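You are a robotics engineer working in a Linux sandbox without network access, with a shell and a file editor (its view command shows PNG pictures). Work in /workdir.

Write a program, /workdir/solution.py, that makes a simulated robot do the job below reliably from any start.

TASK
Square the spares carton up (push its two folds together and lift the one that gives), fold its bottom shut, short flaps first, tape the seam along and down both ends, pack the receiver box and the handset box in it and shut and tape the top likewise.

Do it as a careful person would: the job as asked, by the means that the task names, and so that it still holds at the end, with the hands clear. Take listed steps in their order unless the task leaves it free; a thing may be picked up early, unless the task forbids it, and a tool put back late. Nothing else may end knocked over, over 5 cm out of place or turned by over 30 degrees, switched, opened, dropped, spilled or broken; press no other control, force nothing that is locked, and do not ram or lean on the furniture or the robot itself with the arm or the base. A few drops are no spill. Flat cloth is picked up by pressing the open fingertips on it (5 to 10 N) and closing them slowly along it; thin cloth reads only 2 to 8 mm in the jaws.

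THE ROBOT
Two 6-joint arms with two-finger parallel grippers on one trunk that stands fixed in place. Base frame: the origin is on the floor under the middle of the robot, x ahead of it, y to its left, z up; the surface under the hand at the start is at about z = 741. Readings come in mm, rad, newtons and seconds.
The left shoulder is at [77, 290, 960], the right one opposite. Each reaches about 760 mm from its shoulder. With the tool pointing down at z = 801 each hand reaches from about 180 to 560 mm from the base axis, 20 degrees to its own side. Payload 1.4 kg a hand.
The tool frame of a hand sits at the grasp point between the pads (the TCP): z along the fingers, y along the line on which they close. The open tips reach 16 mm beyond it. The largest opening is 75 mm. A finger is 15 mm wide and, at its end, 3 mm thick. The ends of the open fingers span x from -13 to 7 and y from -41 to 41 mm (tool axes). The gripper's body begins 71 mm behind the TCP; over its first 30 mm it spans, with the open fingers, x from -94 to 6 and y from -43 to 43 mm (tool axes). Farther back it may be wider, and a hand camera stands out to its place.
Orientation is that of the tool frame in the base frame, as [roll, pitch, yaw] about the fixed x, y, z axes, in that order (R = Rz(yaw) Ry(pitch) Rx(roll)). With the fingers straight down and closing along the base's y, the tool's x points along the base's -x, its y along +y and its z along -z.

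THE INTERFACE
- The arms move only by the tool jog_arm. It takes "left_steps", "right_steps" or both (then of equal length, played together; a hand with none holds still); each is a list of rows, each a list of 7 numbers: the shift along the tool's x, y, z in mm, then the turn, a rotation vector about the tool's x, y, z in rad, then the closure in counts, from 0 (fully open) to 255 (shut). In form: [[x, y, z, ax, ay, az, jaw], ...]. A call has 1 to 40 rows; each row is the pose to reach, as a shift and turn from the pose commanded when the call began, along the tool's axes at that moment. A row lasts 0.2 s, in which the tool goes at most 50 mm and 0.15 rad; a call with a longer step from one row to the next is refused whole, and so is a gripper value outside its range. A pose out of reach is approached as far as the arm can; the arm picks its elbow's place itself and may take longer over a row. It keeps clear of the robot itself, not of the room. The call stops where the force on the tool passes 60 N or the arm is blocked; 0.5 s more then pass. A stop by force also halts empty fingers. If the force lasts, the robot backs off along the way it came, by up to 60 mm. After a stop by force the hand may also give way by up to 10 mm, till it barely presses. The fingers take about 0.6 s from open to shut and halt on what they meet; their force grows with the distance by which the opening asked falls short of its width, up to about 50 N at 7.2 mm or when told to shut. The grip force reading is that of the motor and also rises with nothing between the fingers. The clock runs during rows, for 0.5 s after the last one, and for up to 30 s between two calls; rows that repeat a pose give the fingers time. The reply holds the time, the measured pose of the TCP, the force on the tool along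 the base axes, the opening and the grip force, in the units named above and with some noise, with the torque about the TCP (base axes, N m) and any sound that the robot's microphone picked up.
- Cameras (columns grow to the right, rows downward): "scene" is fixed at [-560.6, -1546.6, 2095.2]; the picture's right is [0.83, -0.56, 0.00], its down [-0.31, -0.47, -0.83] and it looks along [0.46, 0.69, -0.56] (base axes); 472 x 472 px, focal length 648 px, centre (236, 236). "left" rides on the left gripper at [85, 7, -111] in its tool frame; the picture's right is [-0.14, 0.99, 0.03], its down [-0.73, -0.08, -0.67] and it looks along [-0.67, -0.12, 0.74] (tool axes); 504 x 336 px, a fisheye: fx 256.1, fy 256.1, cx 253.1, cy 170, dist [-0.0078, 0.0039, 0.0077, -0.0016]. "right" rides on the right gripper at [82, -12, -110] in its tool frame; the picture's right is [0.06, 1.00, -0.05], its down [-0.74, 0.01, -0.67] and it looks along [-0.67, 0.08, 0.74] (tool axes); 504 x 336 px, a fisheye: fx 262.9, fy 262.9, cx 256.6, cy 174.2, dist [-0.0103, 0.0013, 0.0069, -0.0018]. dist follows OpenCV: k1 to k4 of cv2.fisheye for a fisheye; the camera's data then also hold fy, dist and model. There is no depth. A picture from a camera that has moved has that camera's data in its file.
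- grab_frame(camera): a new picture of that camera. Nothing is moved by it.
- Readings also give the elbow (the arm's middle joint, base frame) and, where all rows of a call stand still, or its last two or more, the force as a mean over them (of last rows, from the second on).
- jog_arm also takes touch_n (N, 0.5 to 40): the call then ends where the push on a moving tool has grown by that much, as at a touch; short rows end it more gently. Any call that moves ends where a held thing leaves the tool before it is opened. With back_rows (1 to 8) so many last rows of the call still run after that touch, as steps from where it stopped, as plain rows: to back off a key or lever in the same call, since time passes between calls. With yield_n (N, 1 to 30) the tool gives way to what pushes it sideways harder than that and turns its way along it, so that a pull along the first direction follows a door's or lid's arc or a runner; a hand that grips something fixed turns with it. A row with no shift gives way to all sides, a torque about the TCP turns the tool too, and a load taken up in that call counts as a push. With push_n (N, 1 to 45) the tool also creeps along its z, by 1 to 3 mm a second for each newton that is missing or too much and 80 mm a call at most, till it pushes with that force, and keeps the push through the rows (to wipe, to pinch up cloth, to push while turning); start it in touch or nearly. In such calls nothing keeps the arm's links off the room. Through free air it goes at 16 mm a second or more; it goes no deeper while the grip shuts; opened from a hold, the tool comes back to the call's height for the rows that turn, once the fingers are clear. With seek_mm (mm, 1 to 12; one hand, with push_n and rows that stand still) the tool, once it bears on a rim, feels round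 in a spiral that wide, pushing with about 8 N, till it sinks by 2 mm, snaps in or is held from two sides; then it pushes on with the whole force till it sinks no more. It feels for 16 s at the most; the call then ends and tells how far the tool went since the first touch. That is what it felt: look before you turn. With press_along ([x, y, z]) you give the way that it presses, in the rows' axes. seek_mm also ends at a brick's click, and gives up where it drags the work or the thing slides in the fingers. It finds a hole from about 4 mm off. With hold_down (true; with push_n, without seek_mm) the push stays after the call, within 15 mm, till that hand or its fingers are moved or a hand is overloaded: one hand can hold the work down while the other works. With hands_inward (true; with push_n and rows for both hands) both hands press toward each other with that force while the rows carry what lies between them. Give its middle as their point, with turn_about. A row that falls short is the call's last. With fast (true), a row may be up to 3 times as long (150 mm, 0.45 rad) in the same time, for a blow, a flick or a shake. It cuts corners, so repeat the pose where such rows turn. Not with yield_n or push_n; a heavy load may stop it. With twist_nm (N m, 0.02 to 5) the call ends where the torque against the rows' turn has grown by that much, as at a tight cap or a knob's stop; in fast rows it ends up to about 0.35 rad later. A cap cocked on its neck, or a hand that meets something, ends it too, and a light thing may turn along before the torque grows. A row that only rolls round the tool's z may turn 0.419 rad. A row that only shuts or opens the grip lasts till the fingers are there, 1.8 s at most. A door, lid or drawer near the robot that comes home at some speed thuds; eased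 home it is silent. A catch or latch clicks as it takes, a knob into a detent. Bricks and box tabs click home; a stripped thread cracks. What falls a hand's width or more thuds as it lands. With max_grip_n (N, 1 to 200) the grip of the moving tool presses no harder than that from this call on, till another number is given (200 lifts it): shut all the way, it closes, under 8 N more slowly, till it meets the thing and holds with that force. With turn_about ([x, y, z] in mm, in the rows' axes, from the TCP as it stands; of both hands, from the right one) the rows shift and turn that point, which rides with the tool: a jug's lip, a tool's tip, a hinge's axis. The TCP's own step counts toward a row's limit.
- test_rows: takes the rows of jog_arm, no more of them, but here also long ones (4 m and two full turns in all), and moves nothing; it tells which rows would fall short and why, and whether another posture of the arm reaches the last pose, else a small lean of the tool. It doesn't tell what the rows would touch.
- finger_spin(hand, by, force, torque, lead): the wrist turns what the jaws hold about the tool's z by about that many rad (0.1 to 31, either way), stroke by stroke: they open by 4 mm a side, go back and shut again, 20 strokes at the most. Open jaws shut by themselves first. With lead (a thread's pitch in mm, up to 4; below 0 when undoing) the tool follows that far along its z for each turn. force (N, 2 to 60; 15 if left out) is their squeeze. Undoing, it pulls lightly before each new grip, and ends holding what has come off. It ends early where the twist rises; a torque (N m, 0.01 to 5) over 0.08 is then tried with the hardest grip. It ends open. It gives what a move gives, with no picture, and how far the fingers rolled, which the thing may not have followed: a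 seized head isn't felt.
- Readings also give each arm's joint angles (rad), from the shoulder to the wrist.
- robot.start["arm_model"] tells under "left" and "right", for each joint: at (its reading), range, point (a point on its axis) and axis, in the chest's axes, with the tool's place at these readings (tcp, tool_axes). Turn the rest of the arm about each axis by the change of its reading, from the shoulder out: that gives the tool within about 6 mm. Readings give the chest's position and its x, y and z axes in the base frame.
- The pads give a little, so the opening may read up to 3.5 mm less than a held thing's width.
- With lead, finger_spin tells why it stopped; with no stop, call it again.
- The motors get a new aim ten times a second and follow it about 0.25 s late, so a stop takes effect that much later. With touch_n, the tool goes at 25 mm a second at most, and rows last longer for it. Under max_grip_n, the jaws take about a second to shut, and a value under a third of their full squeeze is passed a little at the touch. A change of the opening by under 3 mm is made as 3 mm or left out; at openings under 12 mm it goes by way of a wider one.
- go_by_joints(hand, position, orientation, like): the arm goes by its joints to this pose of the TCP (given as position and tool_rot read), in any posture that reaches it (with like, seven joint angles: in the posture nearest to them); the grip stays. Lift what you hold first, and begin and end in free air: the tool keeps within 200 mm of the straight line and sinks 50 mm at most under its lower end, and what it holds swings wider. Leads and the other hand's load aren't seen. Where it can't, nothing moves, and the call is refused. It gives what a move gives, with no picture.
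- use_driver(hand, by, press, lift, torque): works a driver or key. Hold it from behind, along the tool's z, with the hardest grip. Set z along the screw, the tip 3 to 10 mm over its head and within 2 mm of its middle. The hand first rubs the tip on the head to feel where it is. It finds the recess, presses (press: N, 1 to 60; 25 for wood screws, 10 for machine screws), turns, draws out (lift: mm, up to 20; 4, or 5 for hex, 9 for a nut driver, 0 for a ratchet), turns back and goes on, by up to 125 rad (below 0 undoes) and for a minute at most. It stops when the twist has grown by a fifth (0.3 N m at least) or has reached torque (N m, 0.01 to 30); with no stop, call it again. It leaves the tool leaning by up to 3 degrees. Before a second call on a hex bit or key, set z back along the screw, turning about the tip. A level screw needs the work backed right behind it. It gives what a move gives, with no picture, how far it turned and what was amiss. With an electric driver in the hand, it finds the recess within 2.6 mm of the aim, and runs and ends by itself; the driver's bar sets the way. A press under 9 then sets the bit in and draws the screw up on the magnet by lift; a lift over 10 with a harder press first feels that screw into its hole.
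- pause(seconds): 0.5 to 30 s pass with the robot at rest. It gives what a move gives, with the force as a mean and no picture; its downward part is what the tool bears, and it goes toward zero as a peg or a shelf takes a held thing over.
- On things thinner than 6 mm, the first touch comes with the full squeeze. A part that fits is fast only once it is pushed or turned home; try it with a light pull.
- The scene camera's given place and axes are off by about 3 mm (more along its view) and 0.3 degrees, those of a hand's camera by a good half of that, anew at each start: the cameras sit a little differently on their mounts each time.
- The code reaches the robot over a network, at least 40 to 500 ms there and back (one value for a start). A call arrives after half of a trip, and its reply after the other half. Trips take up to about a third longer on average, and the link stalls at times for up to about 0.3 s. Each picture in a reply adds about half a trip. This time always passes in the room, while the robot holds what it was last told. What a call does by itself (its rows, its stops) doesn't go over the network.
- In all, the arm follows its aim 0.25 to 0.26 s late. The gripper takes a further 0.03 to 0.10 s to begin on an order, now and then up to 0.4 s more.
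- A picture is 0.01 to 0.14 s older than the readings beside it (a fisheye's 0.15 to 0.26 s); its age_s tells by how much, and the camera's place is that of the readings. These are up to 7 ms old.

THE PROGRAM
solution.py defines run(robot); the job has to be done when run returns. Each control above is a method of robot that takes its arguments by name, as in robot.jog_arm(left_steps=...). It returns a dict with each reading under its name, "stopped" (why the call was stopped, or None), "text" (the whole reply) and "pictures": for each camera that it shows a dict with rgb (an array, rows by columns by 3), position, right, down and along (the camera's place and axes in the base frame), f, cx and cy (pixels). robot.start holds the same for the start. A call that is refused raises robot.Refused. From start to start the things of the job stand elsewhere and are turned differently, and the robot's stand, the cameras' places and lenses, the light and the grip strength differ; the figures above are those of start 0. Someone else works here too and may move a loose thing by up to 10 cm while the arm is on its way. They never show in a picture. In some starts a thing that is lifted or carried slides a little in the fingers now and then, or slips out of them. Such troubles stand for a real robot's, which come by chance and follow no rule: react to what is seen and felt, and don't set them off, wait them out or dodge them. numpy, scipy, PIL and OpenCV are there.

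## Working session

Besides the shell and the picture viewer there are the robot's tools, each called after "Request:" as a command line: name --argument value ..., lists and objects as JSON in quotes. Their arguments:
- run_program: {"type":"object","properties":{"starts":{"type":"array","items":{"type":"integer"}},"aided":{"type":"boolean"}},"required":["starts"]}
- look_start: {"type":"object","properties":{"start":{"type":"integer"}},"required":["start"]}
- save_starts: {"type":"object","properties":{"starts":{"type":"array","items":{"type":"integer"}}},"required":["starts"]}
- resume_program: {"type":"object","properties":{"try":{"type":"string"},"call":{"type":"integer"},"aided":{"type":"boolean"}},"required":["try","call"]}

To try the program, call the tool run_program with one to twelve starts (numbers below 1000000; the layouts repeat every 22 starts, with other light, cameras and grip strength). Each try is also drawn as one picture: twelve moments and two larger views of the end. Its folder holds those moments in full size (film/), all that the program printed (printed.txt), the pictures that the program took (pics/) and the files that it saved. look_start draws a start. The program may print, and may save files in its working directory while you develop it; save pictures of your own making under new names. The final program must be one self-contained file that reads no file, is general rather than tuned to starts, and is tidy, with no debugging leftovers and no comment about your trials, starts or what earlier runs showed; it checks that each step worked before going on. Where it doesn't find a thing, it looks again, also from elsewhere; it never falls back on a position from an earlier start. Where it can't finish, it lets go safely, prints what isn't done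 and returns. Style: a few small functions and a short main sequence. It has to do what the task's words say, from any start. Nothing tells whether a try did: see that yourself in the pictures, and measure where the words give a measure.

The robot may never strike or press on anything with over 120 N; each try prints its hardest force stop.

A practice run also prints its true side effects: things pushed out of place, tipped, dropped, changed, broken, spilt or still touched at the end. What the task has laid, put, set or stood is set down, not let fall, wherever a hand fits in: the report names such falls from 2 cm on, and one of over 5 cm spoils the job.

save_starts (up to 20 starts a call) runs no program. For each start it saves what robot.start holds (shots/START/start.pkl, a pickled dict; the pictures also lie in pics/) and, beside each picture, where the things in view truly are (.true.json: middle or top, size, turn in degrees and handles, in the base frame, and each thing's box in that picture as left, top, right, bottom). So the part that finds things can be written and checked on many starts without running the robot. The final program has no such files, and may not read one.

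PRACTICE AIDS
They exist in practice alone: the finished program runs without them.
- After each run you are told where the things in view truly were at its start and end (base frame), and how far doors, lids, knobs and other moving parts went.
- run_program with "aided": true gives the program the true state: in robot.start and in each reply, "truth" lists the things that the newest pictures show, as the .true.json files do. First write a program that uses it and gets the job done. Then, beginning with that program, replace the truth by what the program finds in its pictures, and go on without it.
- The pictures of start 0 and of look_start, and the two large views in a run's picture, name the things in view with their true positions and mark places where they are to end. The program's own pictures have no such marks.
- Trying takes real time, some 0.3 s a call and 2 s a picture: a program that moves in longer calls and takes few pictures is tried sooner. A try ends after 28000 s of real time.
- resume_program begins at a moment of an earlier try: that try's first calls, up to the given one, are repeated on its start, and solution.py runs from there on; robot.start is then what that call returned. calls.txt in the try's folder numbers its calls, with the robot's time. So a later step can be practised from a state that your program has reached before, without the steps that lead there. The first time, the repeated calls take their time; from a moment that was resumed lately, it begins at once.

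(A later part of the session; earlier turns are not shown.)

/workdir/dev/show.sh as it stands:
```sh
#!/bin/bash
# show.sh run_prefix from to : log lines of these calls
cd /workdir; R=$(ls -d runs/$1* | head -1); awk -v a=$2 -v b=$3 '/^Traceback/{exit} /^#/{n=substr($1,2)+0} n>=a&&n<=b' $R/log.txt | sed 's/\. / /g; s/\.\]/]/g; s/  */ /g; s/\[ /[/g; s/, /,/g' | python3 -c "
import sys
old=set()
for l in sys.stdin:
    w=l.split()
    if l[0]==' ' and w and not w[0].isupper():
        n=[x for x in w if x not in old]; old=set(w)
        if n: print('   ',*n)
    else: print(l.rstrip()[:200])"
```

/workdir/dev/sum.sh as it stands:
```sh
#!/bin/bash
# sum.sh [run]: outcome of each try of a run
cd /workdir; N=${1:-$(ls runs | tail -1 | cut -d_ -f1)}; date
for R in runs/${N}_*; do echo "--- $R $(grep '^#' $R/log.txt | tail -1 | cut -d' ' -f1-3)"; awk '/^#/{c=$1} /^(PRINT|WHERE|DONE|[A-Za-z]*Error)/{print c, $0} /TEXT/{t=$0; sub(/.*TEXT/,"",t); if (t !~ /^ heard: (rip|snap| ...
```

Request:
run_program --starts '[1,4,6,8,10,12,15,19,20,21,25,38]' --aided true

```text
start 1: the program ran to its end; ended at 1337 s after 488 calls; force stops 0; side effects: none; picture: runs/089_start1/film.png
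truly, at the start (base frame, mm): spares carton middle [530.0, -70.0, 750.0], turned -137.0 degrees; receiver box middle [657.0, 108.0, 766.0], turned 4.0 degrees; spares carton inside top [499.0, -37.0, 822.0], turned -137.0 degrees; handset box middle [475.0, 170.0, 763.0], turned 89.0 degrees; spares carton right bottom flap middle [349.0, -125.0, 753.0], turned to -0.0 degrees (shut 90.0, open 0.0); spares carton back bottom flap middle [369.0, -102.0, 759.0], turned to 0.0 degrees (shut 90.0, open 0.0); spares carton back wall middle [427.0, -165.0, 759.0], turned to 178.0 degrees (shut 90.0, open 0.0); spares carton back top flap middle [486.0, -228.0, 759.0], turned to 0.0 degrees (shut 90.0, open 0.0); spares carton front bottom flap middle [471.0, -7.0, 750.0], turned to 0.0 degrees (shut 90.0, open 0.0); spares carton left bottom flap middle [496.0, 11.0, 757.0], turned to 0.0 degrees (shut 90.0, open 0.0); spares carton left wall middle [552.0, -49.0, 757.0], turned to 2.0 degrees (shut 90.0, open 0.0); spares carton front top flap middle [589.0, -133.0, 750.0], turned to 0.0 degrees (shut 90.0, open 0.0); spares carton left top flap middle [608.0, -110.0, 757.0], turned to 0.0 degrees (shut 90.0, open 0.0)
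truly, at the end (base frame, mm): spares carton middle [505.0, -36.0, 801.0], turned -38.0 degrees; blue tape gun middle [624.0, -446.0, 777.0], turned -26.0 degrees; spares carton right wall middle [542.0, -157.0, 801.0], turned to 88.1 degrees (shut 90.0, open 0.0); spares carton right top flap middle [514.0, -136.0, 847.0], turned to 90.6 degrees (shut 90.0, open 0.0); spares carton back wall middle [419.0, -152.0, 801.0], turned to 91.9 degrees (shut 90.0, open 0.0); spares carton back top flap middle [441.0, -124.0, 851.0], turned to 90.3 degrees (shut 90.0, open 0.0); spares carton back bottom flap middle [441.0, -124.0, 750.0], turned to 90.0 degrees (shut 90.0, open 0.0); spares carton front top flap middle [483.0, -64.0, 851.0], turned to 90.4 degrees (shut 90.0, open 0.0); spares carton left top flap middle [411.0, -53.0, 847.0], turned to 91.5 degrees (shut 90.0, open 0.0); spares carton left wall middle [382.0, -31.0, 801.0], turned to 88.1 degrees (shut 90.0, open 0.0)
truly, parts that move: spares carton right bottom flap turns from 90 (shut) to 0 (open) degrees: -0 at the start, -0 to 155.4 on the way, 89.7 at the end; spares carton back bottom flap turns from 90 (shut) to 0 (open) degrees: 0 at the start, 0 to 90.5 on the way, 90 at the end; spares carton back wall turns from 90 (shut) to 0 (open) degrees: 178 at the start, 45 to 178 on the way, 91.9 at the end; spares carton back top flap turns from 90 (shut) to 0 (open) degrees: 0 at the start, -1.4 to 90.4 on the way, 90.3 at the end; spares carton front bottom flap turns from 90 (shut) to 0 (open) degrees: 0 at the start, -0.5 to 90.5 on the way, 90 at the end; spares carton left bottom flap turns from 90 (shut) to 0 (open) degrees: 0 at the start, 0 to 150.1 on the way, 89.7 at the end; spares carton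 left wall turns from 90 (shut) to 0 (open) degrees: 2 at the start, 2 to 135 on the way, 88.1 at the end; spares carton front top flap turns from 90 (shut) to 0 (open) degrees: 0 at the start, -0.7 to 90.4 on the way, 90.4 at the end

start 4: the program ran to its end; ended at 1108 s after 408 calls; force stops 0; side effects: none; picture: runs/089_start4/film.png
truly, at the start (base frame, mm): spares carton middle [360.0, -103.0, 738.0], turned -82.0 degrees; receiver box middle [351.0, 235.0, 753.0], turned -173.0 degrees; spares carton inside top [316.0, -109.0, 809.0], turned -82.0 degrees; handset box middle [502.0, 103.0, 750.0], turned 174.0 degrees; spares carton back wall middle [381.0, -241.0, 747.0], turned to 178.0 degrees (shut 90.0, open 0.0); spares carton back bottom flap middle [295.0, -254.0, 747.0], turned to 0.0 degrees (shut 90.0, open 0.0); spares carton right wall middle [385.0, -271.0, 740.0], turned to 2.0 degrees (shut 90.0, open 0.0); spares carton front bottom flap middle [275.0, -115.0, 738.0], turned to 0.0 degrees (shut 90.0, open 0.0); spares carton back top flap middle [466.0, -228.0, 747.0], turned to 0.0 degrees (shut 90.0, open 0.0); spares carton left wall middle [356.0, -73.0, 744.0], turned to 2.0 degrees (shut 90.0, open 0.0); spares carton left bottom flap middle [274.0, -85.0, 744.0], turned to 0.0 degrees (shut 90.0, open 0.0); spares carton front top flap middle [445.0, -90.0, 738.0], turned to 0.0 degrees (shut 90.0, open 0.0); spares carton left top flap middle [437.0, -61.0, 744.0], turned to 0.0 degrees (shut 90.0, open 0.0); blue tape gun middle [540.0, -496.0, 765.0], turned 19.0 degrees
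truly, at the end (base frame, mm): spares carton middle [510.0, -33.0, 788.0], turned -37.0 degrees; blue tape gun middle [545.0, -497.0, 765.0], turned 19.0 degrees; spares carton back wall middle [427.0, -151.0, 788.0], turned to 91.7 degrees (shut 90.0, open 0.0); spares carton right wall middle [550.0, -153.0, 788.0], turned to 88.3 degrees (shut 90.0, open 0.0); spares carton right top flap middle [521.0, -132.0, 834.0], turned to 91.4 degrees (shut 90.0, open 0.0); spares carton back top flap middle [448.0, -122.0, 839.0], turned to 90.4 degrees (shut 90.0, open 0.0)
truly, parts that move: spares carton back wall turns from 90 (shut) to 0 (open) degrees: 178 at the start, 45 to 178 on the way, 91.7 at the end; spares carton back bottom flap turns from 90 (shut) to 0 (open) degrees: 0 at the start, 0 to 90.4 on the way, 90 at the end; spares carton right wall turns from 90 (shut) to 0 (open) degrees: 2 at the start, 2 to 135 on the way, 88.3 at the end; spares carton front bottom flap turns from 90 (shut) to 0 (open) degrees: 0 at the start, -0.8 to 90.4 on the way, 90 at the end; spares carton back top flap turns from 90 (shut) to 0 (open) degrees: 0 at the start, -1 to 90.5 on the way, 90.4 at the end; spares carton left wall turns from 90 (shut) to 0 (open) degrees: 2 at the start, 2 to 135 on the way, 88.3 at the end; spares carton left bottom flap turns from 90 (shut) to 0 (open) degrees: 0 at the start, 0 to 143.8 on the way, 89.7 at the end; spares carton front top flap turns from 90 (shut) to 0 (open) degrees: 0 at the start, -0.8 to 90.4 on the way, 90.4 at the end

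start 6: the program ran to its end; ended at 1680 s after 712 calls; force stops 0; side effects: none; picture: runs/089_start6/film.png
truly, at the start (base frame, mm): spares carton middle [492.0, -257.0, 735.0], turned -92.0 degrees; receiver box middle [612.0, -33.0, 752.0], turned 74.0 degrees; spares carton inside top [448.0, -255.0, 807.0], turned -92.0 degrees; handset box middle [620.0, 138.0, 749.0], turned 0.0 degrees; spares carton left bottom flap middle [411.0, -223.0, 741.0], turned to 0.0 degrees (shut 90.0, open 0.0); spares carton front bottom flap middle [406.0, -253.0, 735.0], turned to 0.0 degrees (shut 90.0, open 0.0); spares carton back bottom flap middle [400.0, -393.0, 744.0], turned to 0.0 degrees (shut 90.0, open 0.0); spares carton left wall middle [493.0, -226.0, 741.0], turned to 2.0 degrees (shut 90.0, open 0.0); spares carton right bottom flap middle [403.0, -423.0, 737.0], turned to -0.0 degrees (shut 90.0, open 0.0); spares carton back wall middle [486.0, -396.0, 744.0], turned to 178.0 degrees (shut 90.0, open 0.0); spares carton right wall middle [485.0, -427.0, 737.0], turned to 2.0 degrees (shut 90.0, open 0.0); spares carton left top flap middle [576.0, -230.0, 741.0], turned to 0.0 degrees (shut 90.0, open 0.0); spares carton front top flap middle [578.0, -260.0, 735.0], turned to 0.0 degrees (shut 90.0, open 0.0); spares carton back top flap middle [573.0, -400.0, 744.0], turned to 0.0 degrees (shut 90.0, open 0.0)
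truly, at the end (base frame, mm): spares carton middle [510.0, -37.0, 786.0], turned -34.0 degrees; blue tape gun middle [653.0, -664.0, 762.0], turned 79.0 degrees
truly, parts that move: spares carton left bottom flap turns from 90 (shut) to 0 (open) degrees: 0 at the start, 0 to 148.1 on the way, 89.7 at the end; spares carton front bottom flap turns from 90 (shut) to 0 (open) degrees: 0 at the start, -0.8 to 90.4 on the way, 90 at the end; spares carton back bottom flap turns from 90 (shut) to 0 (open) degrees: 0 at the start, 0 to 90.4 on the way, 90.3 at the end; spares carton left wall turns from 90 (shut) to 0 (open) degrees: 2 at the start, 2 to 135 on the way, 88.5 at the end; spares carton right bottom flap turns from 90 (shut) to 0 (open) degrees: -0 at the start, -0 to 157.1 on the way, 89.7 at the end; spares carton back wall turns from 90 (shut) to 0 (open) degrees: 178 at the start, 45 to 178 on the way, 91.5 at the end; spares carton right wall turns from 90 (shut) to 0 (open) degrees: 2 at the start, 2 to 135 on the way, 88.5 at the end; spares carton left top flap turns from 90 (shut) to 0 (open) degrees: 0 at the start, -68.6 to 146.5 on the way, 90.2 at the end

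start 8: the program ran to its end; ended at 1157 s after 425 calls; force stops 0; side effects: none; picture: runs/089_start8/film.png
truly, at the start (base frame, mm): spares carton middle [463.0, -204.0, 738.0], turned -98.0 degrees; receiver box middle [382.0, 45.0, 755.0], turned 90.0 degrees; spares carton inside top [419.0, -197.0, 809.0], turned -98.0 degrees; handset box middle [602.0, -14.0, 752.0], turned -68.0 degrees; spares carton back bottom flap middle [357.0, -330.0, 746.0], turned to 0.0 degrees (shut 90.0, open 0.0); spares carton front bottom flap middle [377.0, -191.0, 738.0], turned to 0.0 degrees (shut 90.0, open 0.0); spares carton left bottom flap middle [386.0, -162.0, 744.0], turned to 0.0 degrees (shut 90.0, open 0.0); spares carton right bottom flap middle [356.0, -360.0, 740.0], turned to -0.0 degrees (shut 90.0, open 0.0); spares carton back wall middle [442.0, -342.0, 746.0], turned to 178.0 degrees (shut 90.0, open 0.0); spares carton left wall middle [467.0, -174.0, 744.0], turned to 2.0 degrees (shut 90.0, open 0.0); spares carton right wall middle [438.0, -372.0, 740.0], turned to 2.0 degrees (shut 90.0, open 0.0); spares carton back top flap middle [528.0, -355.0, 746.0], turned to 0.0 degrees (shut 90.0, open 0.0); spares carton front top flap middle [548.0, -216.0, 738.0], turned to 0.0 degrees (shut 90.0, open 0.0); spares carton left top flap middle [549.0, -186.0, 744.0], turned to 0.0 degrees (shut 90.0, open 0.0)
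truly, at the end (base frame, mm): spares carton middle [510.0, -38.0, 788.0], turned -36.0 degrees; blue tape gun middle [566.0, -590.0, 765.0], turned 41.0 degrees
truly, parts that move: spares carton back bottom flap turns from 90 (shut) to 0 (open) degrees: 0 at the start, 0 to 90.4 on the way, 90 at the end; spares carton front bottom flap turns from 90 (shut) to 0 (open) degrees: 0 at the start, -0.3 to 90.5 on the way, 90 at the end; spares carton left bottom flap turns from 90 (shut) to 0 (open) degrees: 0 at the start, 0 to 150.5 on the way, 89.7 at the end; spares carton right bottom flap turns from 90 (shut) to 0 (open) degrees: -0 at the start, -0 to 154.3 on the way, 89.7 at the end; spares carton back wall turns from 90 (shut) to 0 (open) degrees: 178 at the start, 45 to 178 on the way, 89 at the end; spares carton left wall turns from 90 (shut) to 0 (open) degrees: 2 at the start, 2 to 135 on the way, 91 at the end; spares carton right wall turns from 90 (shut) to 0 (open) degrees: 2 at the start, 2 to 135 on the way, 91 at the end; spares carton back top flap turns from 90 (shut) to 0 (open) degrees: 0 at the start, -1.2 to 90.5 on the way, 90.4 at the end

start 10: the program ran to its end; ended at 1090 s after 534 calls; force stops 0; side effects: none; picture: runs/089_start10/film.png
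truly, at the start (base frame, mm): spares carton middle [491.0, -192.0, 737.0], turned -87.0 degrees; receiver box middle [450.0, 197.0, 755.0], turned -121.0 degrees; spares carton inside top [446.0, -194.0, 809.0], turned -87.0 degrees; handset box middle [440.0, 0.0, 751.0], turned -95.0 degrees; spares carton front bottom flap middle [404.0, -197.0, 737.0], turned to 0.0 degrees (shut 90.0, open 0.0); spares carton back bottom flap middle [412.0, -337.0, 746.0], turned to 0.0 degrees (shut 90.0, open 0.0); spares carton left bottom flap middle [406.0, -167.0, 743.0], turned to 0.0 degrees (shut 90.0, open 0.0); spares carton right bottom flap middle [418.0, -366.0, 739.0], turned to -0.0 degrees (shut 90.0, open 0.0); spares carton back wall middle [499.0, -332.0, 746.0], turned to 178.0 degrees (shut 90.0, open 0.0); spares carton left wall middle [489.0, -162.0, 743.0], turned to 2.0 degrees (shut 90.0, open 0.0); spares carton right wall middle [500.0, -362.0, 739.0], turned to 2.0 degrees (shut 90.0, open 0.0); spares carton left top flap middle [571.0, -157.0, 743.0], turned to 0.0 degrees (shut 90.0, open 0.0); spares carton front top flap middle [577.0, -187.0, 737.0], turned to 0.0 degrees (shut 90.0, open 0.0); spares carton back top flap middle [585.0, -327.0, 746.0], turned to 0.0 degrees (shut 90.0, open 0.0); spares carton right top flap middle [583.0, -357.0, 739.0], turned to -0.0 degrees (shut 90.0, open 0.0)
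truly, at the end (base frame, mm): spares carton middle [548.0, -6.0, 788.0], turned -84.0 degrees; receiver box middle [458.0, -31.0, 762.0], turned 98.0 degrees; handset box middle [401.0, 433.0, 751.0], turned 4.0 degrees; spares carton right top flap middle [490.0, -137.0, 864.0], turned to -33.3 degrees (shut 90.0, open 0.0); spares carton left top flap middle [463.0, 105.0, 863.0], turned to -35.9 degrees (shut 90.0, open 0.0); spares carton back top flap middle [406.0, -27.0, 874.0], turned to 0.9 degrees (shut 90.0, open 0.0); spares carton right wall middle [487.0, -118.0, 788.0], turned to 87.3 degrees (shut 90.0, open 0.0); blue tape gun middle [502.0, -555.0, 764.0], turned 51.0 degrees; spares carton left wall middle [466.0, 84.0, 788.0], turned to 87.3 degrees (shut 90.0, open 0.0); spares carton back wall middle [405.0, -27.0, 788.0], turned to 92.7 degrees (shut 90.0, open 0.0)
truly, parts that move: spares carton front bottom flap turns from 90 (shut) to 0 (open) degrees: 0 at the start, -0.6 to 90.4 on the way, 90.2 at the end; spares carton back bottom flap turns from 90 (shut) to 0 (open) degrees: 0 at the start, 0 to 90.4 on the way, 90.3 at the end; spares carton left bottom flap turns from 90 (shut) to 0 (open) degrees: 0 at the start, 0 to 150 on the way, 90 at the end; spares carton right bottom flap turns from 90 (shut) to 0 (open) degrees: -0 at the start, -0 to 153.3 on the way, 90 at the end; spares carton back wall turns from 90 (shut) to 0 (open) degrees: 178 at the start, 45 to 178 on the way, 92.7 at the end; spares carton left wall turns from 90 (shut) to 0 (open) degrees: 2 at the start, 2 to 135 on the way, 87.3 at the end; spares carton right wall turns from 90 (shut) to 0 (open) degrees: 2 at the start, 2 to 135 on the way, 87.3 at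 the end; spares carton left top flap turns from 90 (shut) to 0 (open) degrees: 0 at the start, -73.2 to 1.9 on the way, -35.9 at the end

start 12: the program ran to its end; ended at 1403 s after 484 calls; force stops 0; side effects: none; picture: runs/089_start12/film.png
truly, at the start (base frame, mm): spares carton middle [524.0, -95.0, 732.0], turned -111.0 degrees; receiver box middle [343.0, 121.0, 747.0], turned 98.0 degrees; spares carton inside top [483.0, -78.0, 804.0], turned -111.0 degrees; handset box middle [472.0, 122.0, 745.0], turned 85.0 degrees; spares carton back bottom flap middle [393.0, -194.0, 741.0], turned to 0.0 degrees (shut 90.0, open 0.0); spares carton right bottom flap middle [386.0, -223.0, 735.0], turned to -0.0 degrees (shut 90.0, open 0.0); spares carton front bottom flap middle [444.0, -63.0, 732.0], turned to 0.0 degrees (shut 90.0, open 0.0); spares carton left bottom flap middle [459.0, -37.0, 738.0], turned to 0.0 degrees (shut 90.0, open 0.0); spares carton back wall middle [474.0, -225.0, 741.0], turned to 178.0 degrees (shut 90.0, open 0.0); spares carton right wall middle [463.0, -253.0, 735.0], turned to 2.0 degrees (shut 90.0, open 0.0); spares carton left wall middle [535.0, -67.0, 738.0], turned to 2.0 degrees (shut 90.0, open 0.0); spares carton back top flap middle [554.0, -256.0, 741.0], turned to 0.0 degrees (shut 90.0, open 0.0); spares carton right top flap middle [539.0, -283.0, 735.0], turned to -0.0 degrees (shut 90.0, open 0.0); spares carton front top flap middle [605.0, -126.0, 732.0], turned to 0.0 degrees (shut 90.0, open 0.0); spares carton left top flap middle [612.0, -97.0, 738.0], turned to 0.0 degrees (shut 90.0, open 0.0)
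truly, at the end (base frame, mm): spares carton middle [509.0, -36.0, 783.0], turned -38.0 degrees; blue tape gun middle [520.0, -528.0, 759.0], turned 53.0 degrees
truly, parts that move: spares carton back bottom flap turns from 90 (shut) to 0 (open) degrees: 0 at the start, 0 to 90.5 on the way, 90 at the end; spares carton right bottom flap turns from 90 (shut) to 0 (open) degrees: -0 at the start, -0 to 152.6 on the way, 89.7 at the end; spares carton front bottom flap turns from 90 (shut) to 0 (open) degrees: 0 at the start, -0.1 to 90.6 on the way, 90 at the end; spares carton left bottom flap turns from 90 (shut) to 0 (open) degrees: 0 at the start, 0 to 149.6 on the way, 89.7 at the end; spares carton back wall turns from 90 (shut) to 0 (open) degrees: 178 at the start, 45 to 178 on the way, 89.6 at the end; spares carton right wall turns from 90 (shut) to 0 (open) degrees: 2 at the start, 2 to 135 on the way, 90.4 at the end; spares carton left wall turns from 90 (shut) to 0 (open) degrees: 2 at the start, 2 to 135 on the way, 90.4 at the end; spares carton back top flap turns from 90 (shut) to 0 (open) degrees: 0 at the start, -1.8 to 90.5 on the way, 90.4 at the end

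start 15: the program ran to its end; ended at 1139 s after 466 calls; force stops 0; side effects: none; picture: runs/089_start15/film.png
truly, at the start (base frame, mm): spares carton middle [449.0, -185.0, 737.0], turned -76.0 degrees; receiver box middle [375.0, 235.0, 754.0], turned 150.0 degrees; spares carton inside top [406.0, -196.0, 809.0], turned -76.0 degrees; handset box middle [457.0, 122.0, 751.0], turned 174.0 degrees; spares carton left bottom flap middle [362.0, -176.0, 743.0], turned to 0.0 degrees (shut 90.0, open 0.0); spares carton front bottom flap middle [365.0, -206.0, 737.0], turned to 0.0 degrees (shut 90.0, open 0.0); spares carton back bottom flap middle [399.0, -342.0, 746.0], turned to 0.0 degrees (shut 90.0, open 0.0); spares carton left wall middle [442.0, -156.0, 743.0], turned to 2.0 degrees (shut 90.0, open 0.0); spares carton back wall middle [483.0, -321.0, 746.0], turned to 178.0 degrees (shut 90.0, open 0.0); spares carton left top flap middle [522.0, -136.0, 743.0], turned to 0.0 degrees (shut 90.0, open 0.0); spares carton front top flap middle [533.0, -164.0, 737.0], turned to 0.0 degrees (shut 90.0, open 0.0); spares carton back top flap middle [567.0, -300.0, 746.0], turned to 0.0 degrees (shut 90.0, open 0.0)
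truly, at the end (base frame, mm): spares carton middle [507.0, -39.0, 788.0], turned -37.0 degrees; spares carton inside top [464.0, -96.0, 743.0], turned -37.0 degrees; blue tape gun middle [525.0, -561.0, 764.0], turned 4.0 degrees; spares carton back wall middle [423.0, -155.0, 788.0], turned to 91.7 degrees (shut 90.0, open 0.0)
truly, parts that move: spares carton left bottom flap turns from 90 (shut) to 0 (open) degrees: 0 at the start, 0 to 155.9 on the way, 89.7 at the end; spares carton front bottom flap turns from 90 (shut) to 0 (open) degrees: 0 at the start, -0.6 to 90.5 on the way, 90 at the end; spares carton back bottom flap turns from 90 (shut) to 0 (open) degrees: 0 at the start, 0 to 90.5 on the way, 90 at the end; spares carton left wall turns from 90 (shut) to 0 (open) degrees: 2 at the start, 2 to 135 on the way, 88.3 at the end; spares carton back wall turns from 90 (shut) to 0 (open) degrees: 178 at the start, 45 to 178 on the way, 91.7 at the end; spares carton left top flap turns from 90 (shut) to 0 (open) degrees: 0 at the start, -76.3 to 138.5 on the way, 90 at the end; spares carton front top flap turns from 90 (shut) to 0 (open) degrees: 0 at the start, -2.2 to 90.3 on the way, 90.3 at the end; spares carton back top flap turns from 90 (shut) to 0 (open) degrees: 0 at the start, -0.9 to 90.4 on the way, 90.3 at the end

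start 19: the program ran to its end; ended at 1207 s after 466 calls; force stops 0; side effects: none; picture: runs/089_start19/film.png
truly, at the start (base frame, mm): spares carton middle [430.0, 17.0, 743.0], turned -74.0 degrees; receiver box middle [424.0, 266.0, 758.0], turned -47.0 degrees; spares carton inside top [387.0, 5.0, 814.0], turned -74.0 degrees; handset box middle [661.0, 218.0, 755.0], turned 143.0 degrees; blue tape gun middle [503.0, -358.0, 770.0], turned 2.0 degrees; spares carton left bottom flap middle [343.0, 24.0, 749.0], turned to 0.0 degrees (shut 90.0, open 0.0); spares carton left wall middle [422.0, 46.0, 749.0], turned to 2.0 degrees (shut 90.0, open 0.0); spares carton front bottom flap middle [347.0, -6.0, 743.0], turned to 0.0 degrees (shut 90.0, open 0.0); spares carton left top flap middle [501.0, 68.0, 749.0], turned to 0.0 degrees (shut 90.0, open 0.0); spares carton right bottom flap middle [397.0, -169.0, 745.0], turned to -0.0 degrees (shut 90.0, open 0.0); spares carton back bottom flap middle [385.0, -141.0, 751.0], turned to 0.0 degrees (shut 90.0, open 0.0); spares carton front top flap middle [513.0, 41.0, 743.0], turned to 0.0 degrees (shut 90.0, open 0.0); spares carton back wall middle [468.0, -118.0, 751.0], turned to 178.0 degrees (shut 90.0, open 0.0)
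truly, at the end (base frame, mm): spares carton middle [505.0, -31.0, 793.0], turned -37.0 degrees; blue tape gun middle [505.0, -355.0, 770.0], turned 1.0 degrees; spares carton back wall middle [423.0, -149.0, 793.0], turned to 92.8 degrees (shut 90.0, open 0.0); spares carton back top flap middle [445.0, -120.0, 844.0], turned to 90.3 degrees (shut 90.0, open 0.0); spares carton right top flap middle [516.0, -131.0, 840.0], turned to 90.1 degrees (shut 90.0, open 0.0); spares carton right wall middle [545.0, -151.0, 793.0], turned to 87.2 degrees (shut 90.0, open 0.0); spares carton left top flap middle [412.0, -49.0, 840.0], turned to 90.8 degrees (shut 90.0, open 0.0); spares carton front top flap middle [483.0, -59.0, 844.0], turned to 90.3 degrees (shut 90.0, open 0.0); spares carton left wall middle [383.0, -28.0, 793.0], turned to 87.2 degrees (shut 90.0, open 0.0)
truly, parts that move: spares carton left bottom flap turns from 90 (shut) to 0 (open) degrees: 0 at the start, 0 to 148.9 on the way, 89.7 at the end; spares carton left wall turns from 90 (shut) to 0 (open) degrees: 2 at the start, 2 to 135 on the way, 87.2 at the end; spares carton front bottom flap turns from 90 (shut) to 0 (open) degrees: 0 at the start, -1 to 90.4 on the way, 90 at the end; spares carton left top flap turns from 90 (shut) to 0 (open) degrees: 0 at the start, -63.5 to 150.3 on the way, 90.8 at the end; spares carton right bottom flap turns from 90 (shut) to 0 (open) degrees: -0 at the start, -0 to 149.9 on the way, 89.7 at the end; spares carton back bottom flap turns from 90 (shut) to 0 (open) degrees: 0 at the start, 0 to 90.3 on the way, 90 at the end; spares carton front top flap turns from 90 (shut) to 0 (open) degrees: 0 at the start, 0 to 90.3 on the way, 90.3 at the end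; spares carton back wall turns from 90 (shut) to 0 (open) degrees: 178 at the start, 45 to 178 on the way, 92.8 at the end

start 20: the program ran to its end; ended at 1241 s after 413 calls; force stops 0; side effects: none; picture: runs/089_start20/film.png
truly, at the start (base frame, mm): spares carton middle [493.0, -108.0, 747.0], turned -78.0 degrees; receiver box middle [354.0, 100.0, 763.0], turned -170.0 degrees; spares carton inside top [449.0, -117.0, 819.0], turned -78.0 degrees; handset box middle [568.0, 137.0, 760.0], turned -28.0 degrees; spares carton left bottom flap middle [406.0, -95.0, 754.0], turned to 0.0 degrees (shut 90.0, open 0.0); spares carton front bottom flap middle [408.0, -126.0, 747.0], turned to 0.0 degrees (shut 90.0, open 0.0); spares carton back bottom flap middle [437.0, -263.0, 756.0], turned to 0.0 degrees (shut 90.0, open 0.0); spares carton left wall middle [486.0, -79.0, 754.0], turned to 2.0 degrees (shut 90.0, open 0.0); spares carton right bottom flap middle [447.0, -291.0, 750.0], turned to -0.0 degrees (shut 90.0, open 0.0); spares carton back wall middle [521.0, -245.0, 756.0], turned to 178.0 degrees (shut 90.0, open 0.0); spares carton right wall middle [527.0, -275.0, 750.0], turned to 2.0 degrees (shut 90.0, open 0.0); spares carton left top flap middle [567.0, -62.0, 754.0], turned to 0.0 degrees (shut 90.0, open 0.0); spares carton front top flap middle [577.0, -90.0, 747.0], turned to 0.0 degrees (shut 90.0, open 0.0); spares carton back top flap middle [606.0, -227.0, 756.0], turned to 0.0 degrees (shut 90.0, open 0.0)
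truly, at the end (base frame, mm): spares carton middle [509.0, -36.0, 798.0], turned -39.0 degrees; blue tape gun middle [649.0, -397.0, 775.0], turned 20.0 degrees; spares carton right wall middle [545.0, -158.0, 798.0], turned to 88.1 degrees (shut 90.0, open 0.0); spares carton right top flap middle [517.0, -136.0, 844.0], turned to 90.9 degrees (shut 90.0, open 0.0); spares carton back wall middle [422.0, -151.0, 798.0], turned to 91.9 degrees (shut 90.0, open 0.0); spares carton back top flap middle [445.0, -123.0, 849.0], turned to 90.4 degrees (shut 90.0, open 0.0); spares carton back bottom flap middle [445.0, -123.0, 747.0], turned to 90.0 degrees (shut 90.0, open 0.0); spares carton front top flap middle [486.0, -64.0, 848.0], turned to 90.4 degrees (shut 90.0, open 0.0); spares carton left top flap middle [415.0, -52.0, 843.0], turned to 92.5 degrees (shut 90.0, open 0.0)
truly, parts that move: spares carton left bottom flap turns from 90 (shut) to 0 (open) degrees: 0 at the start, 0 to 151.6 on the way, 89.7 at the end; spares carton front bottom flap turns from 90 (shut) to 0 (open) degrees: 0 at the start, -0.7 to 90.4 on the way, 90 at the end; spares carton back bottom flap turns from 90 (shut) to 0 (open) degrees: 0 at the start, 0 to 90.4 on the way, 90 at the end; spares carton left wall turns from 90 (shut) to 0 (open) degrees: 2 at the start, 2 to 135 on the way, 88.1 at the end; spares carton right bottom flap turns from 90 (shut) to 0 (open) degrees: -0 at the start, -0 to 145.7 on the way, 89.7 at the end; spares carton back wall turns from 90 (shut) to 0 (open) degrees: 178 at the start, 45 to 178 on the way, 91.9 at the end; spares carton right wall turns from 90 (shut) to 0 (open) degrees: 2 at the start, 2 to 135 on the way, 88.1 at the end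; spares carton left top flap turns from 90 (shut) to 0 (open) degrees: 0 at the start, -75.5 to 153 on the way, 92.5 at the end

start 21: the program ran to its end; ended at 905 s after 457 calls; force stops 0; side effects: none; picture: runs/089_start21/film.png
truly, at the start (base frame, mm): spares carton middle [469.0, -154.0, 746.0], turned -85.0 degrees; receiver box middle [401.0, 78.0, 762.0], turned -115.0 degrees; spares carton inside top [424.0, -158.0, 817.0], turned -85.0 degrees; handset box middle [555.0, 38.0, 759.0], turned 174.0 degrees; spares carton left bottom flap middle [384.0, -131.0, 752.0], turned to 0.0 degrees (shut 90.0, open 0.0); spares carton front bottom flap middle [383.0, -162.0, 746.0], turned to 0.0 degrees (shut 90.0, open 0.0); spares carton back bottom flap middle [395.0, -301.0, 754.0], turned to 0.0 degrees (shut 90.0, open 0.0); spares carton left wall middle [466.0, -124.0, 752.0], turned to 2.0 degrees (shut 90.0, open 0.0); spares carton right bottom flap middle [402.0, -331.0, 748.0], turned to -0.0 degrees (shut 90.0, open 0.0); spares carton back wall middle [481.0, -294.0, 754.0], turned to 178.0 degrees (shut 90.0, open 0.0); spares carton right wall middle [484.0, -324.0, 748.0], turned to 2.0 degrees (shut 90.0, open 0.0); spares carton left top flap middle [548.0, -117.0, 752.0], turned to 0.0 degrees (shut 90.0, open 0.0); spares carton front top flap middle [555.0, -147.0, 746.0], turned to 0.0 degrees (shut 90.0, open 0.0); spares carton back top flap middle [567.0, -286.0, 754.0], turned to 0.0 degrees (shut 90.0, open 0.0); spares carton right top flap middle [566.0, -316.0, 748.0], turned to -0.0 degrees (shut 90.0, open 0.0)
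truly, at the end (base frame, mm): spares carton middle [435.0, -166.0, 865.0], turned -34.0 degrees; receiver box middle [409.0, 350.0, 762.0], turned -178.0 degrees; spares carton inside top [475.0, -107.0, 910.0], turned -34.0 degrees; handset box middle [407.0, 436.0, 759.0], turned -178.0 degrees; blue tape gun middle [505.0, -573.0, 773.0], turned 51.0 degrees; spares carton right wall middle [562.0, -165.0, 865.0], turned to 87.3 degrees (shut 90.0, open 0.0); spares carton front top flap middle [435.0, -166.0, 779.0], turned to 0.5 degrees (shut 90.0, open 0.0); spares carton right top flap middle [562.0, -165.0, 783.0], turned to -0.0 degrees (shut 90.0, open 0.0); spares carton right bottom flap middle [534.0, -144.0, 906.0], turned to 99.5 degrees (shut 90.0, open 0.0); spares carton front bottom flap middle [455.0, -136.0, 916.0], turned to 90.4 degrees (shut 90.0, open 0.0)
truly, parts that move: spares carton left bottom flap turns from 90 (shut) to 0 (open) degrees: 0 at the start, 0 to 153.2 on the way, 92.7 at the end; spares carton front bottom flap turns from 90 (shut) to 0 (open) degrees: 0 at the start, -1 to 90.4 on the way, 90.4 at the end; spares carton back bottom flap turns from 90 (shut) to 0 (open) degrees: 0 at the start, 0 to 90.6 on the way, 90.6 at the end; spares carton left wall turns from 90 (shut) to 0 (open) degrees: 2 at the start, 2 to 135 on the way, 87.3 at the end; spares carton right bottom flap turns from 90 (shut) to 0 (open) degrees: -0 at the start, -0 to 164.5 on the way, 99.5 at the end; spares carton back wall turns from 90 (shut) to 0 (open) degrees: 178 at the start, 45 to 178 on the way, 92.7 at the end; spares carton right wall turns from 90 (shut) to 0 (open) degrees: 2 at the start, 2 to 135 on the way, 87.3 at the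 end; spares carton left top flap turns from 90 (shut) to 0 (open) degrees: 0 at the start, 0 to 1.6 on the way, 1.2 at the end

start 25: the program ran to its end; ended at 448 s after 272 calls; force stops 0; side effects: none; picture: runs/089_start25/film.png
truly, at the start (base frame, mm): spares carton middle [496.0, -247.0, 746.0], turned -101.0 degrees; receiver box middle [484.0, -4.0, 762.0], turned -72.0 degrees; spares carton inside top [452.0, -239.0, 818.0], turned -101.0 degrees; handset box middle [613.0, 4.0, 759.0], turned 144.0 degrees; spares carton front bottom flap middle [411.0, -231.0, 746.0], turned to 0.0 degrees (shut 90.0, open 0.0); spares carton left bottom flap middle [421.0, -202.0, 752.0], turned to 0.0 degrees (shut 90.0, open 0.0); spares carton back bottom flap middle [385.0, -368.0, 755.0], turned to 0.0 degrees (shut 90.0, open 0.0); spares carton right bottom flap middle [383.0, -399.0, 748.0], turned to -0.0 degrees (shut 90.0, open 0.0); spares carton left wall middle [502.0, -217.0, 752.0], turned to 2.0 degrees (shut 90.0, open 0.0); spares carton back wall middle [470.0, -384.0, 755.0], turned to 178.0 degrees (shut 90.0, open 0.0); spares carton left top flap middle [583.0, -233.0, 752.0], turned to 0.0 degrees (shut 90.0, open 0.0); spares carton front top flap middle [581.0, -263.0, 746.0], turned to 0.0 degrees (shut 90.0, open 0.0); spares carton back top flap middle [555.0, -401.0, 755.0], turned to 0.0 degrees (shut 90.0, open 0.0)
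truly, at the end (base frame, mm): spares carton middle [496.0, -247.0, 746.0], turned -101.0 degrees; receiver box middle [484.0, -4.0, 762.0], turned -72.0 degrees; spares carton inside top [452.0, -239.0, 818.0], turned -101.0 degrees; handset box middle [707.0, -28.0, 759.0], turned 145.0 degrees; spares carton back bottom flap middle [385.0, -368.0, 755.0], turned to 0.0 degrees (shut 90.0, open 0.0); spares carton back wall middle [470.0, -384.0, 755.0], turned to 178.0 degrees (shut 90.0, open 0.0); spares carton front bottom flap middle [411.0, -231.0, 746.0], turned to 0.0 degrees (shut 90.0, open 0.0); spares carton left bottom flap middle [421.0, -202.0, 752.0], turned to 0.0 degrees (shut 90.0, open 0.0); spares carton left wall middle [502.0, -217.0, 752.0], turned to 2.0 degrees (shut 90.0, open 0.0); spares carton back top flap middle [555.0, -401.0, 755.0], turned to 0.0 degrees (shut 90.0, open 0.0); spares carton front top flap middle [581.0, -263.0, 746.0], turned to 0.0 degrees (shut 90.0, open 0.0); spares carton left top flap middle [583.0, -233.0, 752.0], turned to 0.0 degrees (shut 90.0, open 0.0)
truly, parts that move: spares carton front bottom flap turns from 90 (shut) to 0 (open) degrees: 0 at the start, 0 to 0 on the way, 0 at the end; spares carton left bottom flap turns from 90 (shut) to 0 (open) degrees: 0 at the start, 0 to 0 on the way, 0 at the end; spares carton back bottom flap turns from 90 (shut) to 0 (open) degrees: 0 at the start, 0 to 0 on the way, 0 at the end; spares carton right bottom flap turns from 90 (shut) to 0 (open) degrees: -0 at the start, -0 to -0 on the way, -0 at the end; spares carton left wall turns from 90 (shut) to 0 (open) degrees: 2 at the start, 2 to 2 on the way, 2 at the end; spares carton back wall turns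 from 90 (shut) to 0 (open) degrees: 178 at the start, 178 to 178 on the way, 178 at the end; spares carton left top flap turns from 90 (shut) to 0 (open) degrees: 0 at the start, 0 to 0 on the way, 0 at the end; spares carton front top flap turns from 90 (shut) to 0 (open) degrees: 0 at the start, 0 to 0 on the way, 0 at the end

start 38: the program ran to its end; ended at 1281 s after 493 calls; force stops 0; side effects: none; picture: runs/089_start38/film.png
truly, at the start (base frame, mm): spares carton middle [378.0, -114.0, 748.0], turned -26.0 degrees; receiver box middle [277.0, 82.0, 764.0], turned 80.0 degrees; spares carton inside top [359.0, -154.0, 819.0], turned -26.0 degrees; handset box middle [429.0, 195.0, 761.0], turned -11.0 degrees; spares carton left bottom flap middle [316.0, -176.0, 754.0], turned to 0.0 degrees (shut 90.0, open 0.0); spares carton front bottom flap middle [341.0, -192.0, 748.0], turned to 0.0 degrees (shut 90.0, open 0.0); spares carton left wall middle [351.0, -101.0, 754.0], turned to 2.0 degrees (shut 90.0, open 0.0); spares carton back bottom flap middle [467.0, -252.0, 756.0], turned to 0.0 degrees (shut 90.0, open 0.0); spares carton back wall middle [505.0, -175.0, 756.0], turned to 178.0 degrees (shut 90.0, open 0.0); spares carton left top flap middle [387.0, -27.0, 754.0], turned to 0.0 degrees (shut 90.0, open 0.0); spares carton front top flap middle [416.0, -36.0, 748.0], turned to 0.0 degrees (shut 90.0, open 0.0); spares carton back top flap middle [542.0, -97.0, 756.0], turned to 0.0 degrees (shut 90.0, open 0.0); blue tape gun middle [580.0, -513.0, 775.0], turned 46.0 degrees
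truly, at the end (base frame, mm): spares carton middle [514.0, -40.0, 798.0], turned -37.0 degrees; blue tape gun middle [580.0, -505.0, 775.0], turned 48.0 degrees; spares carton right wall middle [551.0, -158.0, 798.0], turned to 91.0 degrees (shut 90.0, open 0.0); spares carton back wall middle [426.0, -154.0, 798.0], turned to 89.0 degrees (shut 90.0, open 0.0); spares carton back top flap middle [447.0, -125.0, 849.0], turned to 90.3 degrees (shut 90.0, open 0.0)
truly, parts that move: spares carton left bottom flap turns from 90 (shut) to 0 (open) degrees: 0 at the start, 0 to 145.5 on the way, 89.7 at the end; spares carton front bottom flap turns from 90 (shut) to 0 (open) degrees: 0 at the start, -0.7 to 90.5 on the way, 90 at the end; spares carton left wall turns from 90 (shut) to 0 (open) degrees: 2 at the start, 2 to 135 on the way, 91 at the end; spares carton back bottom flap turns from 90 (shut) to 0 (open) degrees: 0 at the start, 0 to 90.4 on the way, 90 at the end; spares carton back wall turns from 90 (shut) to 0 (open) degrees: 178 at the start, 45 to 178 on the way, 89 at the end; spares carton left top flap turns from 90 (shut) to 0 (open) degrees: 0 at the start, -70.3 to 149.9 on the way, 90.6 at the end; spares carton front top flap turns from 90 (shut) to 0 (open) degrees: 0 at the start, -1.4 to 90.4 on the way, 90.4 at the end; spares carton back top flap turns from 90 (shut) to 0 (open) degrees: 0 at the start, -1 to 90.4 on the way, 90.3 at the end
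```

```bash
cd /workdir; dev/sum.sh 089 | cut -c1-170
```

```text
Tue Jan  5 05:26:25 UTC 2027
--- runs/089_start1 #486 release 1336
#203 PRINT Trouble: the tape gun has slipped in the fingers.
#203 WHERE tape:lay_tape(rig, top, (ROLLER - GUN_GRIP - too_high) @ HAND_ON_ lay_tape:check((roll_in_hand(rig) != seat).sum() < 90, "the tape gun 
#486 DONE
--- runs/089_start10 #534 carry 1090
#73 PRINT Trouble: the handset box is not where it was put.
#73 WHERE park:carry(rig, rig.left, box, free_spot(rig, box, PARKING)) carry:check(thing.locate([View(hand)], (50, 50, 30)) is not None, 
#368 PRINT Trouble: the handset box does not go in.
#368 WHERE pack:raise Trouble(f"the {box.name} does not go in")
#426 PRINT Trouble: the handset box is out of reach.
#426 WHERE pack:park(rig, box) park:carry(rig, rig.left, box, free_spot(rig, box, PARKING)) carry:take(rig, hand, thing, lambda: aims()[0]) take:rig.swing({hand: looking_
#480 PRINT Trouble: the handset box is out of reach.
#480 WHERE pack:park(rig, box) park:carry(rig, rig.left, box, free_spot(rig, box, PARKING)) carry:take(rig, hand, thing, lambda: aims()[0]) take:rig.swing({hand: looking_
#534 PRINT Trouble: the handset box is out of reach.
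#534 WHERE pack:park(rig, box) park:carry(rig, rig.left, box, free_spot(rig, box, PARKING)) carry:take(rig, hand, thing, lambda: aims()[0]) take:rig.swing({hand: looking_
#534 RuntimeError: enough
--- runs/089_start12 #482 release 1402
#203 PRINT Trouble: the tape gun has slipped in the fingers.
#203 WHERE tape:lay_tape(rig, top, (ROLLER - GUN_GRIP - too_high) @ HAND_ON_ lay_tape:check((roll_in_hand(rig) != seat).sum() < 90, "the tape gun 
#482 DONE
--- runs/089_start15 #464 release 1139
#55 PRINT Trouble: the fingers do not get round the receiver box.
#55 WHERE park:carry(rig, rig.left, box, free_spot(rig, box, PARKING)) carry:take(rig, hand, thing, lambda: aims()[0]) take:check(hand.off() < 12, f"the fingers do not ge
#464 DONE
--- runs/089_start19 #464 release 1206
#55 PRINT Trouble: the fingers do not get round the receiver box.
#55 WHERE park:carry(rig, rig.left, box, free_spot(rig, box, PARKING)) carry:take(rig, hand, thing, lambda: aims()[0]) take:check(hand.off() < 12, f"the fingers do not ge
#464 DONE
--- runs/089_start20 #411 release 1239
#411 DONE
--- runs/089_start21 #457 anchor 905
#92 PRINT Trouble: the fingers do not get round the tape gun.
#92 WHERE move_gun:carry(rig, right, gun, near(spot)) carry:take(rig, hand, thing, lambda: aims()[0]) take:check(hand.off() < 12, f"the fingers do not get round the {t
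#150 PRINT Trouble: the fingers do not get round the tape gun.
#150 WHERE move_gun:carry(rig, right, gun, near(spot)) carry:take(rig, hand, thing, lambda: aims()[0]) take:check(hand.off() < 12, f"the fingers do not get round the {t
#208 PRINT Trouble: the fingers do not get round the tape gun.
#208 WHERE move_gun:carry(rig, right, gun, near(spot)) carry:take(rig, hand, thing, lambda: aims()[0]) take:check(hand.off() < 12, f"the fingers do not get round the {t
#386 PRINT Trouble: the tape does not run as it should.
#386 WHERE tape:lay_tape(rig, top, (ROLLER - GUN_GRIP - too_high) @ HAND_ON_ lay_tape:stroke("rip", roller(115, -6, 8, -5 * u)) stroke:check(sound in rig.heard and right.
#456 tape  stopped in row 7 (right hand): the held thing left the tool; the commanded pose is now the measured one
#457 PRINT Trouble: a move was stopped.
#457 WHERE tape:rig.move({right: [right.aim.shifted(70 * Z), right.aim.shift
#457 RuntimeError: enough
--- runs/089_start25 #272 carry 448
#56 PRINT Trouble: the handset box is not in the fingers.
#56 WHERE park:carry(rig, rig.left, box, free_spot(rig, box, PARKING)) carry:take(rig, hand, thing, lambda: aims()[0]) take:check(-10 < hand.width() - np.ptp(thing.solids
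#110 PRINT Trouble: the handset box is out of reach.
#110 WHERE park:carry(rig, rig.left, box, free_spot(rig, box, PARKING)) carry:take(rig, hand, thing, lambda: aims()[0]) take:rig.swing({hand: looking_at(grip())}, rest=2)
#164 PRINT Trouble: the handset box is out of reach.
#164 WHERE park:carry(rig, rig.left, box, free_spot(rig, box, PARKING)) carry:take(rig, hand, thing, lambda: aims()[0]) take:rig.swing({hand: looking_at(grip())}, rest=2)
#218 PRINT Trouble: the handset box is out of reach.
#218 WHERE park:carry(rig, rig.left, box, free_spot(rig, box, PARKING)) carry:take(rig, hand, thing, lambda: aims()[0]) take:rig.swing({hand: looking_at(grip())}, rest=2)
#272 PRINT Trouble: the handset box is out of reach.
#272 WHERE park:carry(rig, rig.left, box, free_spot(rig, box, PARKING)) carry:take(rig, hand, thing, lambda: aims()[0]) take:rig.swing({hand: looking_at(grip())}, rest=2)
#272 RuntimeError: enough
--- runs/089_start38 #491 release 1280
#214 PRINT Trouble: the tape does not run as it should.
#214 WHERE tape:lay_tape(rig, top, (ROLLER - GUN_GRIP - too_high) @ HAND_ON_ lay_tape:stroke("rip", roller(-40, 12, -25, -6 * Z), roller(-92, 12,  stroke:check(sound in r
#491 DONE
--- runs/089_start4 #406 release 1107
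#406 DONE
--- runs/089_start6 #710 release 1679
#81 carry  stopped in row 4 (left hand): the held thing left the tool; the commanded pose is now the measured one
#82 PRINT Trouble: a move was stopped.
#82 WHERE park:carry(rig, rig.left, box, free_spot(rig, box, PARKING)) carry:rig.move({hand: hand.aim.shifted(70 * Z)})
#393 PRINT Trouble: the handset box does not go in.
#393 WHERE pack:raise Trouble(f"the {box.name} does not go in")
#519 PRINT Trouble: the fingers do not get round the tape gun.
#519 WHERE tape:move_gun(rig, GUN_SPOT) move_gun:carry(rig, right, gun, near(spot)) carry:take(rig, hand, thing, lambda: aims()[0]) take:check(hand.off() < 12, f"the fing
#579 carry  stopped in row 4 (right hand): the held thing left the tool; the commanded pose is now the measured one
#580 PRINT Trouble: a move was stopped.
#580 WHERE tape:move_gun(rig, GUN_SPOT) move_gun:carry(rig, right, gun, near(spot)) carry:rig.move({hand: hand.aim.shifted(70 * Z)})
#710 DONE
--- runs/089_start8 #423 release 1156
#423 DONE
```

```bash
cd /workdir
F='grep -v look_round'; dev/show.sh 089_start10 352 375 | $F | cut -c1-130; dev/show.sh 089_start10 420 426 | grep SEEN;  echo; dev/show.sh 089_start6 377 393 | $F | cut -c1-130
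```

```text
#352 pack 818 L [434 -21 825] e [0 -2 7] w58
    lT=-36 lW=87 rT=-33 rW=87 spa[534,-9,788]y-85t90 rec[446,-29,816]y96t10 han[400,429,751]y3t0
#353 pack 820 L [434 -21 776] e [3 -4 12] w58 f [-1 0 -3]
    rec[449,-32,772]y95t10
#354 pack 822 L [434 -21 776] e [3 -2 6] w65
    lT=-38 rec[448,-33,762]y96t0
#355 pack 827 L [467 -20 977] e [-2 -1 5] w65
    lT=-36 spa[534,-7,788]y-85t90 rec[445,-31,762]y97t0
#356 take 831 L [360 441 903] e [0 2 0] w74
 SEEN handset box [421.8 441.7] 0.6 err [21.8 12.7] -2.4 clarity 0.84
#358 take 833 L [406 441 880] e [1 0 0] w74
#359 take 835 L [422 442 767] e [-3 1 -1] w74
#360 take 838 L [422 442 767] e [0 1 -1] w53
    han[400,430,751]y3t0
#361 pack 841 L [422 442 977] e [-1 2 5] w53 f [0 0 -2]
    han[395,428,967]y3t1
#362 see_carton 843 R [439 -165 1281] e [-3 0 3] w0
    han[395,428,968]y3t1
 SEEN carton [466.5 -8 ] -87.0 err [4 9.5] -2.4 clarity 0.93
#364 pack 848 L [467 -18 977] e [-1 -4 9] w53 f [1 0 -2]
    rW=87 han[478,-30,967]y-85t17
#365 pack 851 L [467 -18 837] e [-1 -2 8] w53
    han[479,-27,825]y-85t4
#366 pack 852 L [500 -16 825] e [2 -1 5] w53
    spa[545,-6,788]y-85t90 rec[456,-30,762]y97t0 han[514,-20,813]y-84t16
#367 pack 854 L [500 -16 776] e [6 -3 23] w53 f [2 -1 -6]
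    spa[548,-6,788]y-84t90 rec[458,-31,762]y98t0 han[517,-21,784]y-84t17
#368 pack 859 L [467 -18 977] e [3 -2 11] w53 f [1 0 -2]
    han[485,-26,968]y-85t17
PRINT Trouble: the handset box does not go in.
WHERE pack:raise Trouble(f"the {box.name} does not go in")
#370 let_go 861 L [470 -20 987] e [1 -2 13] w53 f [1 -1 -3]
    han[487,-29,981]y-85t19
#371 let_go 862 L [470 -20 1007] e [1 -1 14] w53 f [1 -1 -3]
    han[488,-28,1001]y-85t21
#372 let_go 863 R [436 -165 1284] e [-1 0 2] w20
    han[489,-29,1002]y-85t21
#373 let_go 864 R [421 -188 1297] e [-2 0 2] w20
#374 put 868 L [422 442 907] e [1 2 3] w53
    han[398,431,895]y4t1
#375 put 870 L [422 442 765] e [1 2 3] w53
    han[401,433,754]y4t1
 SEEN tape gun [474.2 -551.2] 50.2 err [-27.8 3.8] -0.8 clarity 0.98
 SEEN handset box [421.8 441.7] 0.6 err [20.8 8.7] -3.4 clarity 0.35
 SEEN handset box [737.6 -185.8] 103.1 err [336.6 -618.8] -80.9 clarity 0.52

#377 pack 933 L [440 -20 821] e [0 -1 9] w56 f [0 -1 -3]
    lT=-34 lW=88 rB=92 rT=-37 rW=88 spa[536,-7,786]y-86t90 rec[440,-29,807]y-88t8 han[469,345,749]y2t0
#378 pack 935 L [440 -20 772] e [6 -6 16] w56 f [0 0 -4]
    rec[448,-36,765]y-88t8
#379 pack 936 L [440 -20 772] e [2 -2 -1] w64
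    spa[535,-7,786]y-86t90 rec[447,-35,760]y-87t0
#380 pack 941 L [473 -19 973] e [0 -1 6] w64
    spa[532,-6,786]y-86t90 rec[440,-34,760]y-85t0
#381 take 946 L [426 352 899] e [0 0 -1] w73
 SEEN handset box [482.9 350.8] -0.4 err [13.9 5.8] -2.4 clarity 0.93
#383 take 948 L [467 351 876] e [0 0 2] w73
#384 take 950 L [483 351 763] e [0 0 1] w73
#385 take 953 L [483 351 763] e [2 0 0] w52
    han[469,344,749]y2t0
#386 pack 956 L [483 351 973] e [0 -1 1] w52
    han[464,344,960]y2t0
#387 see_carton 958 R [446 -165 1275] e [-1 -1 0] w0
 SEEN carton [464.1 -9 ] -87.8 err [4.1 5.5] -2.3 clarity 0.91
#389 pack 963 L [464 -19 973] e [2 -5 9] w52
    rW=88 han[470,-35,963]y-88t18
#390 pack 966 L [464 -19 833] e [1 -2 11] w52 f [0 0 -3]
    han[469,-30,824]y-86t6
#391 pack 968 L [497 -18 821] e [0 -2 4] w52
    spa[533,-6,786]y-86t90 rec[441,-34,760]y-85t0 han[503,-22,807]y-86t16
#392 pack 970 L [497 -18 772] e [3 -4 18] w52 f [2 -1 -5]
    spa[537,-7,786]y-86t90 rec[446,-35,759]y-85t0 han[507,-25,773]y-86t17
#393 pack 975 L [464 -19 973] e [3 -2 7] w52
    spa[537,-6,786]y-86t90 rec[445,-34,760]y-84t0 han[472,-31,960]y-87t17
PRINT Trouble: the handset box does not go in.
WHERE pack:raise Trouble(f"the {box.name} does not go in")
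```

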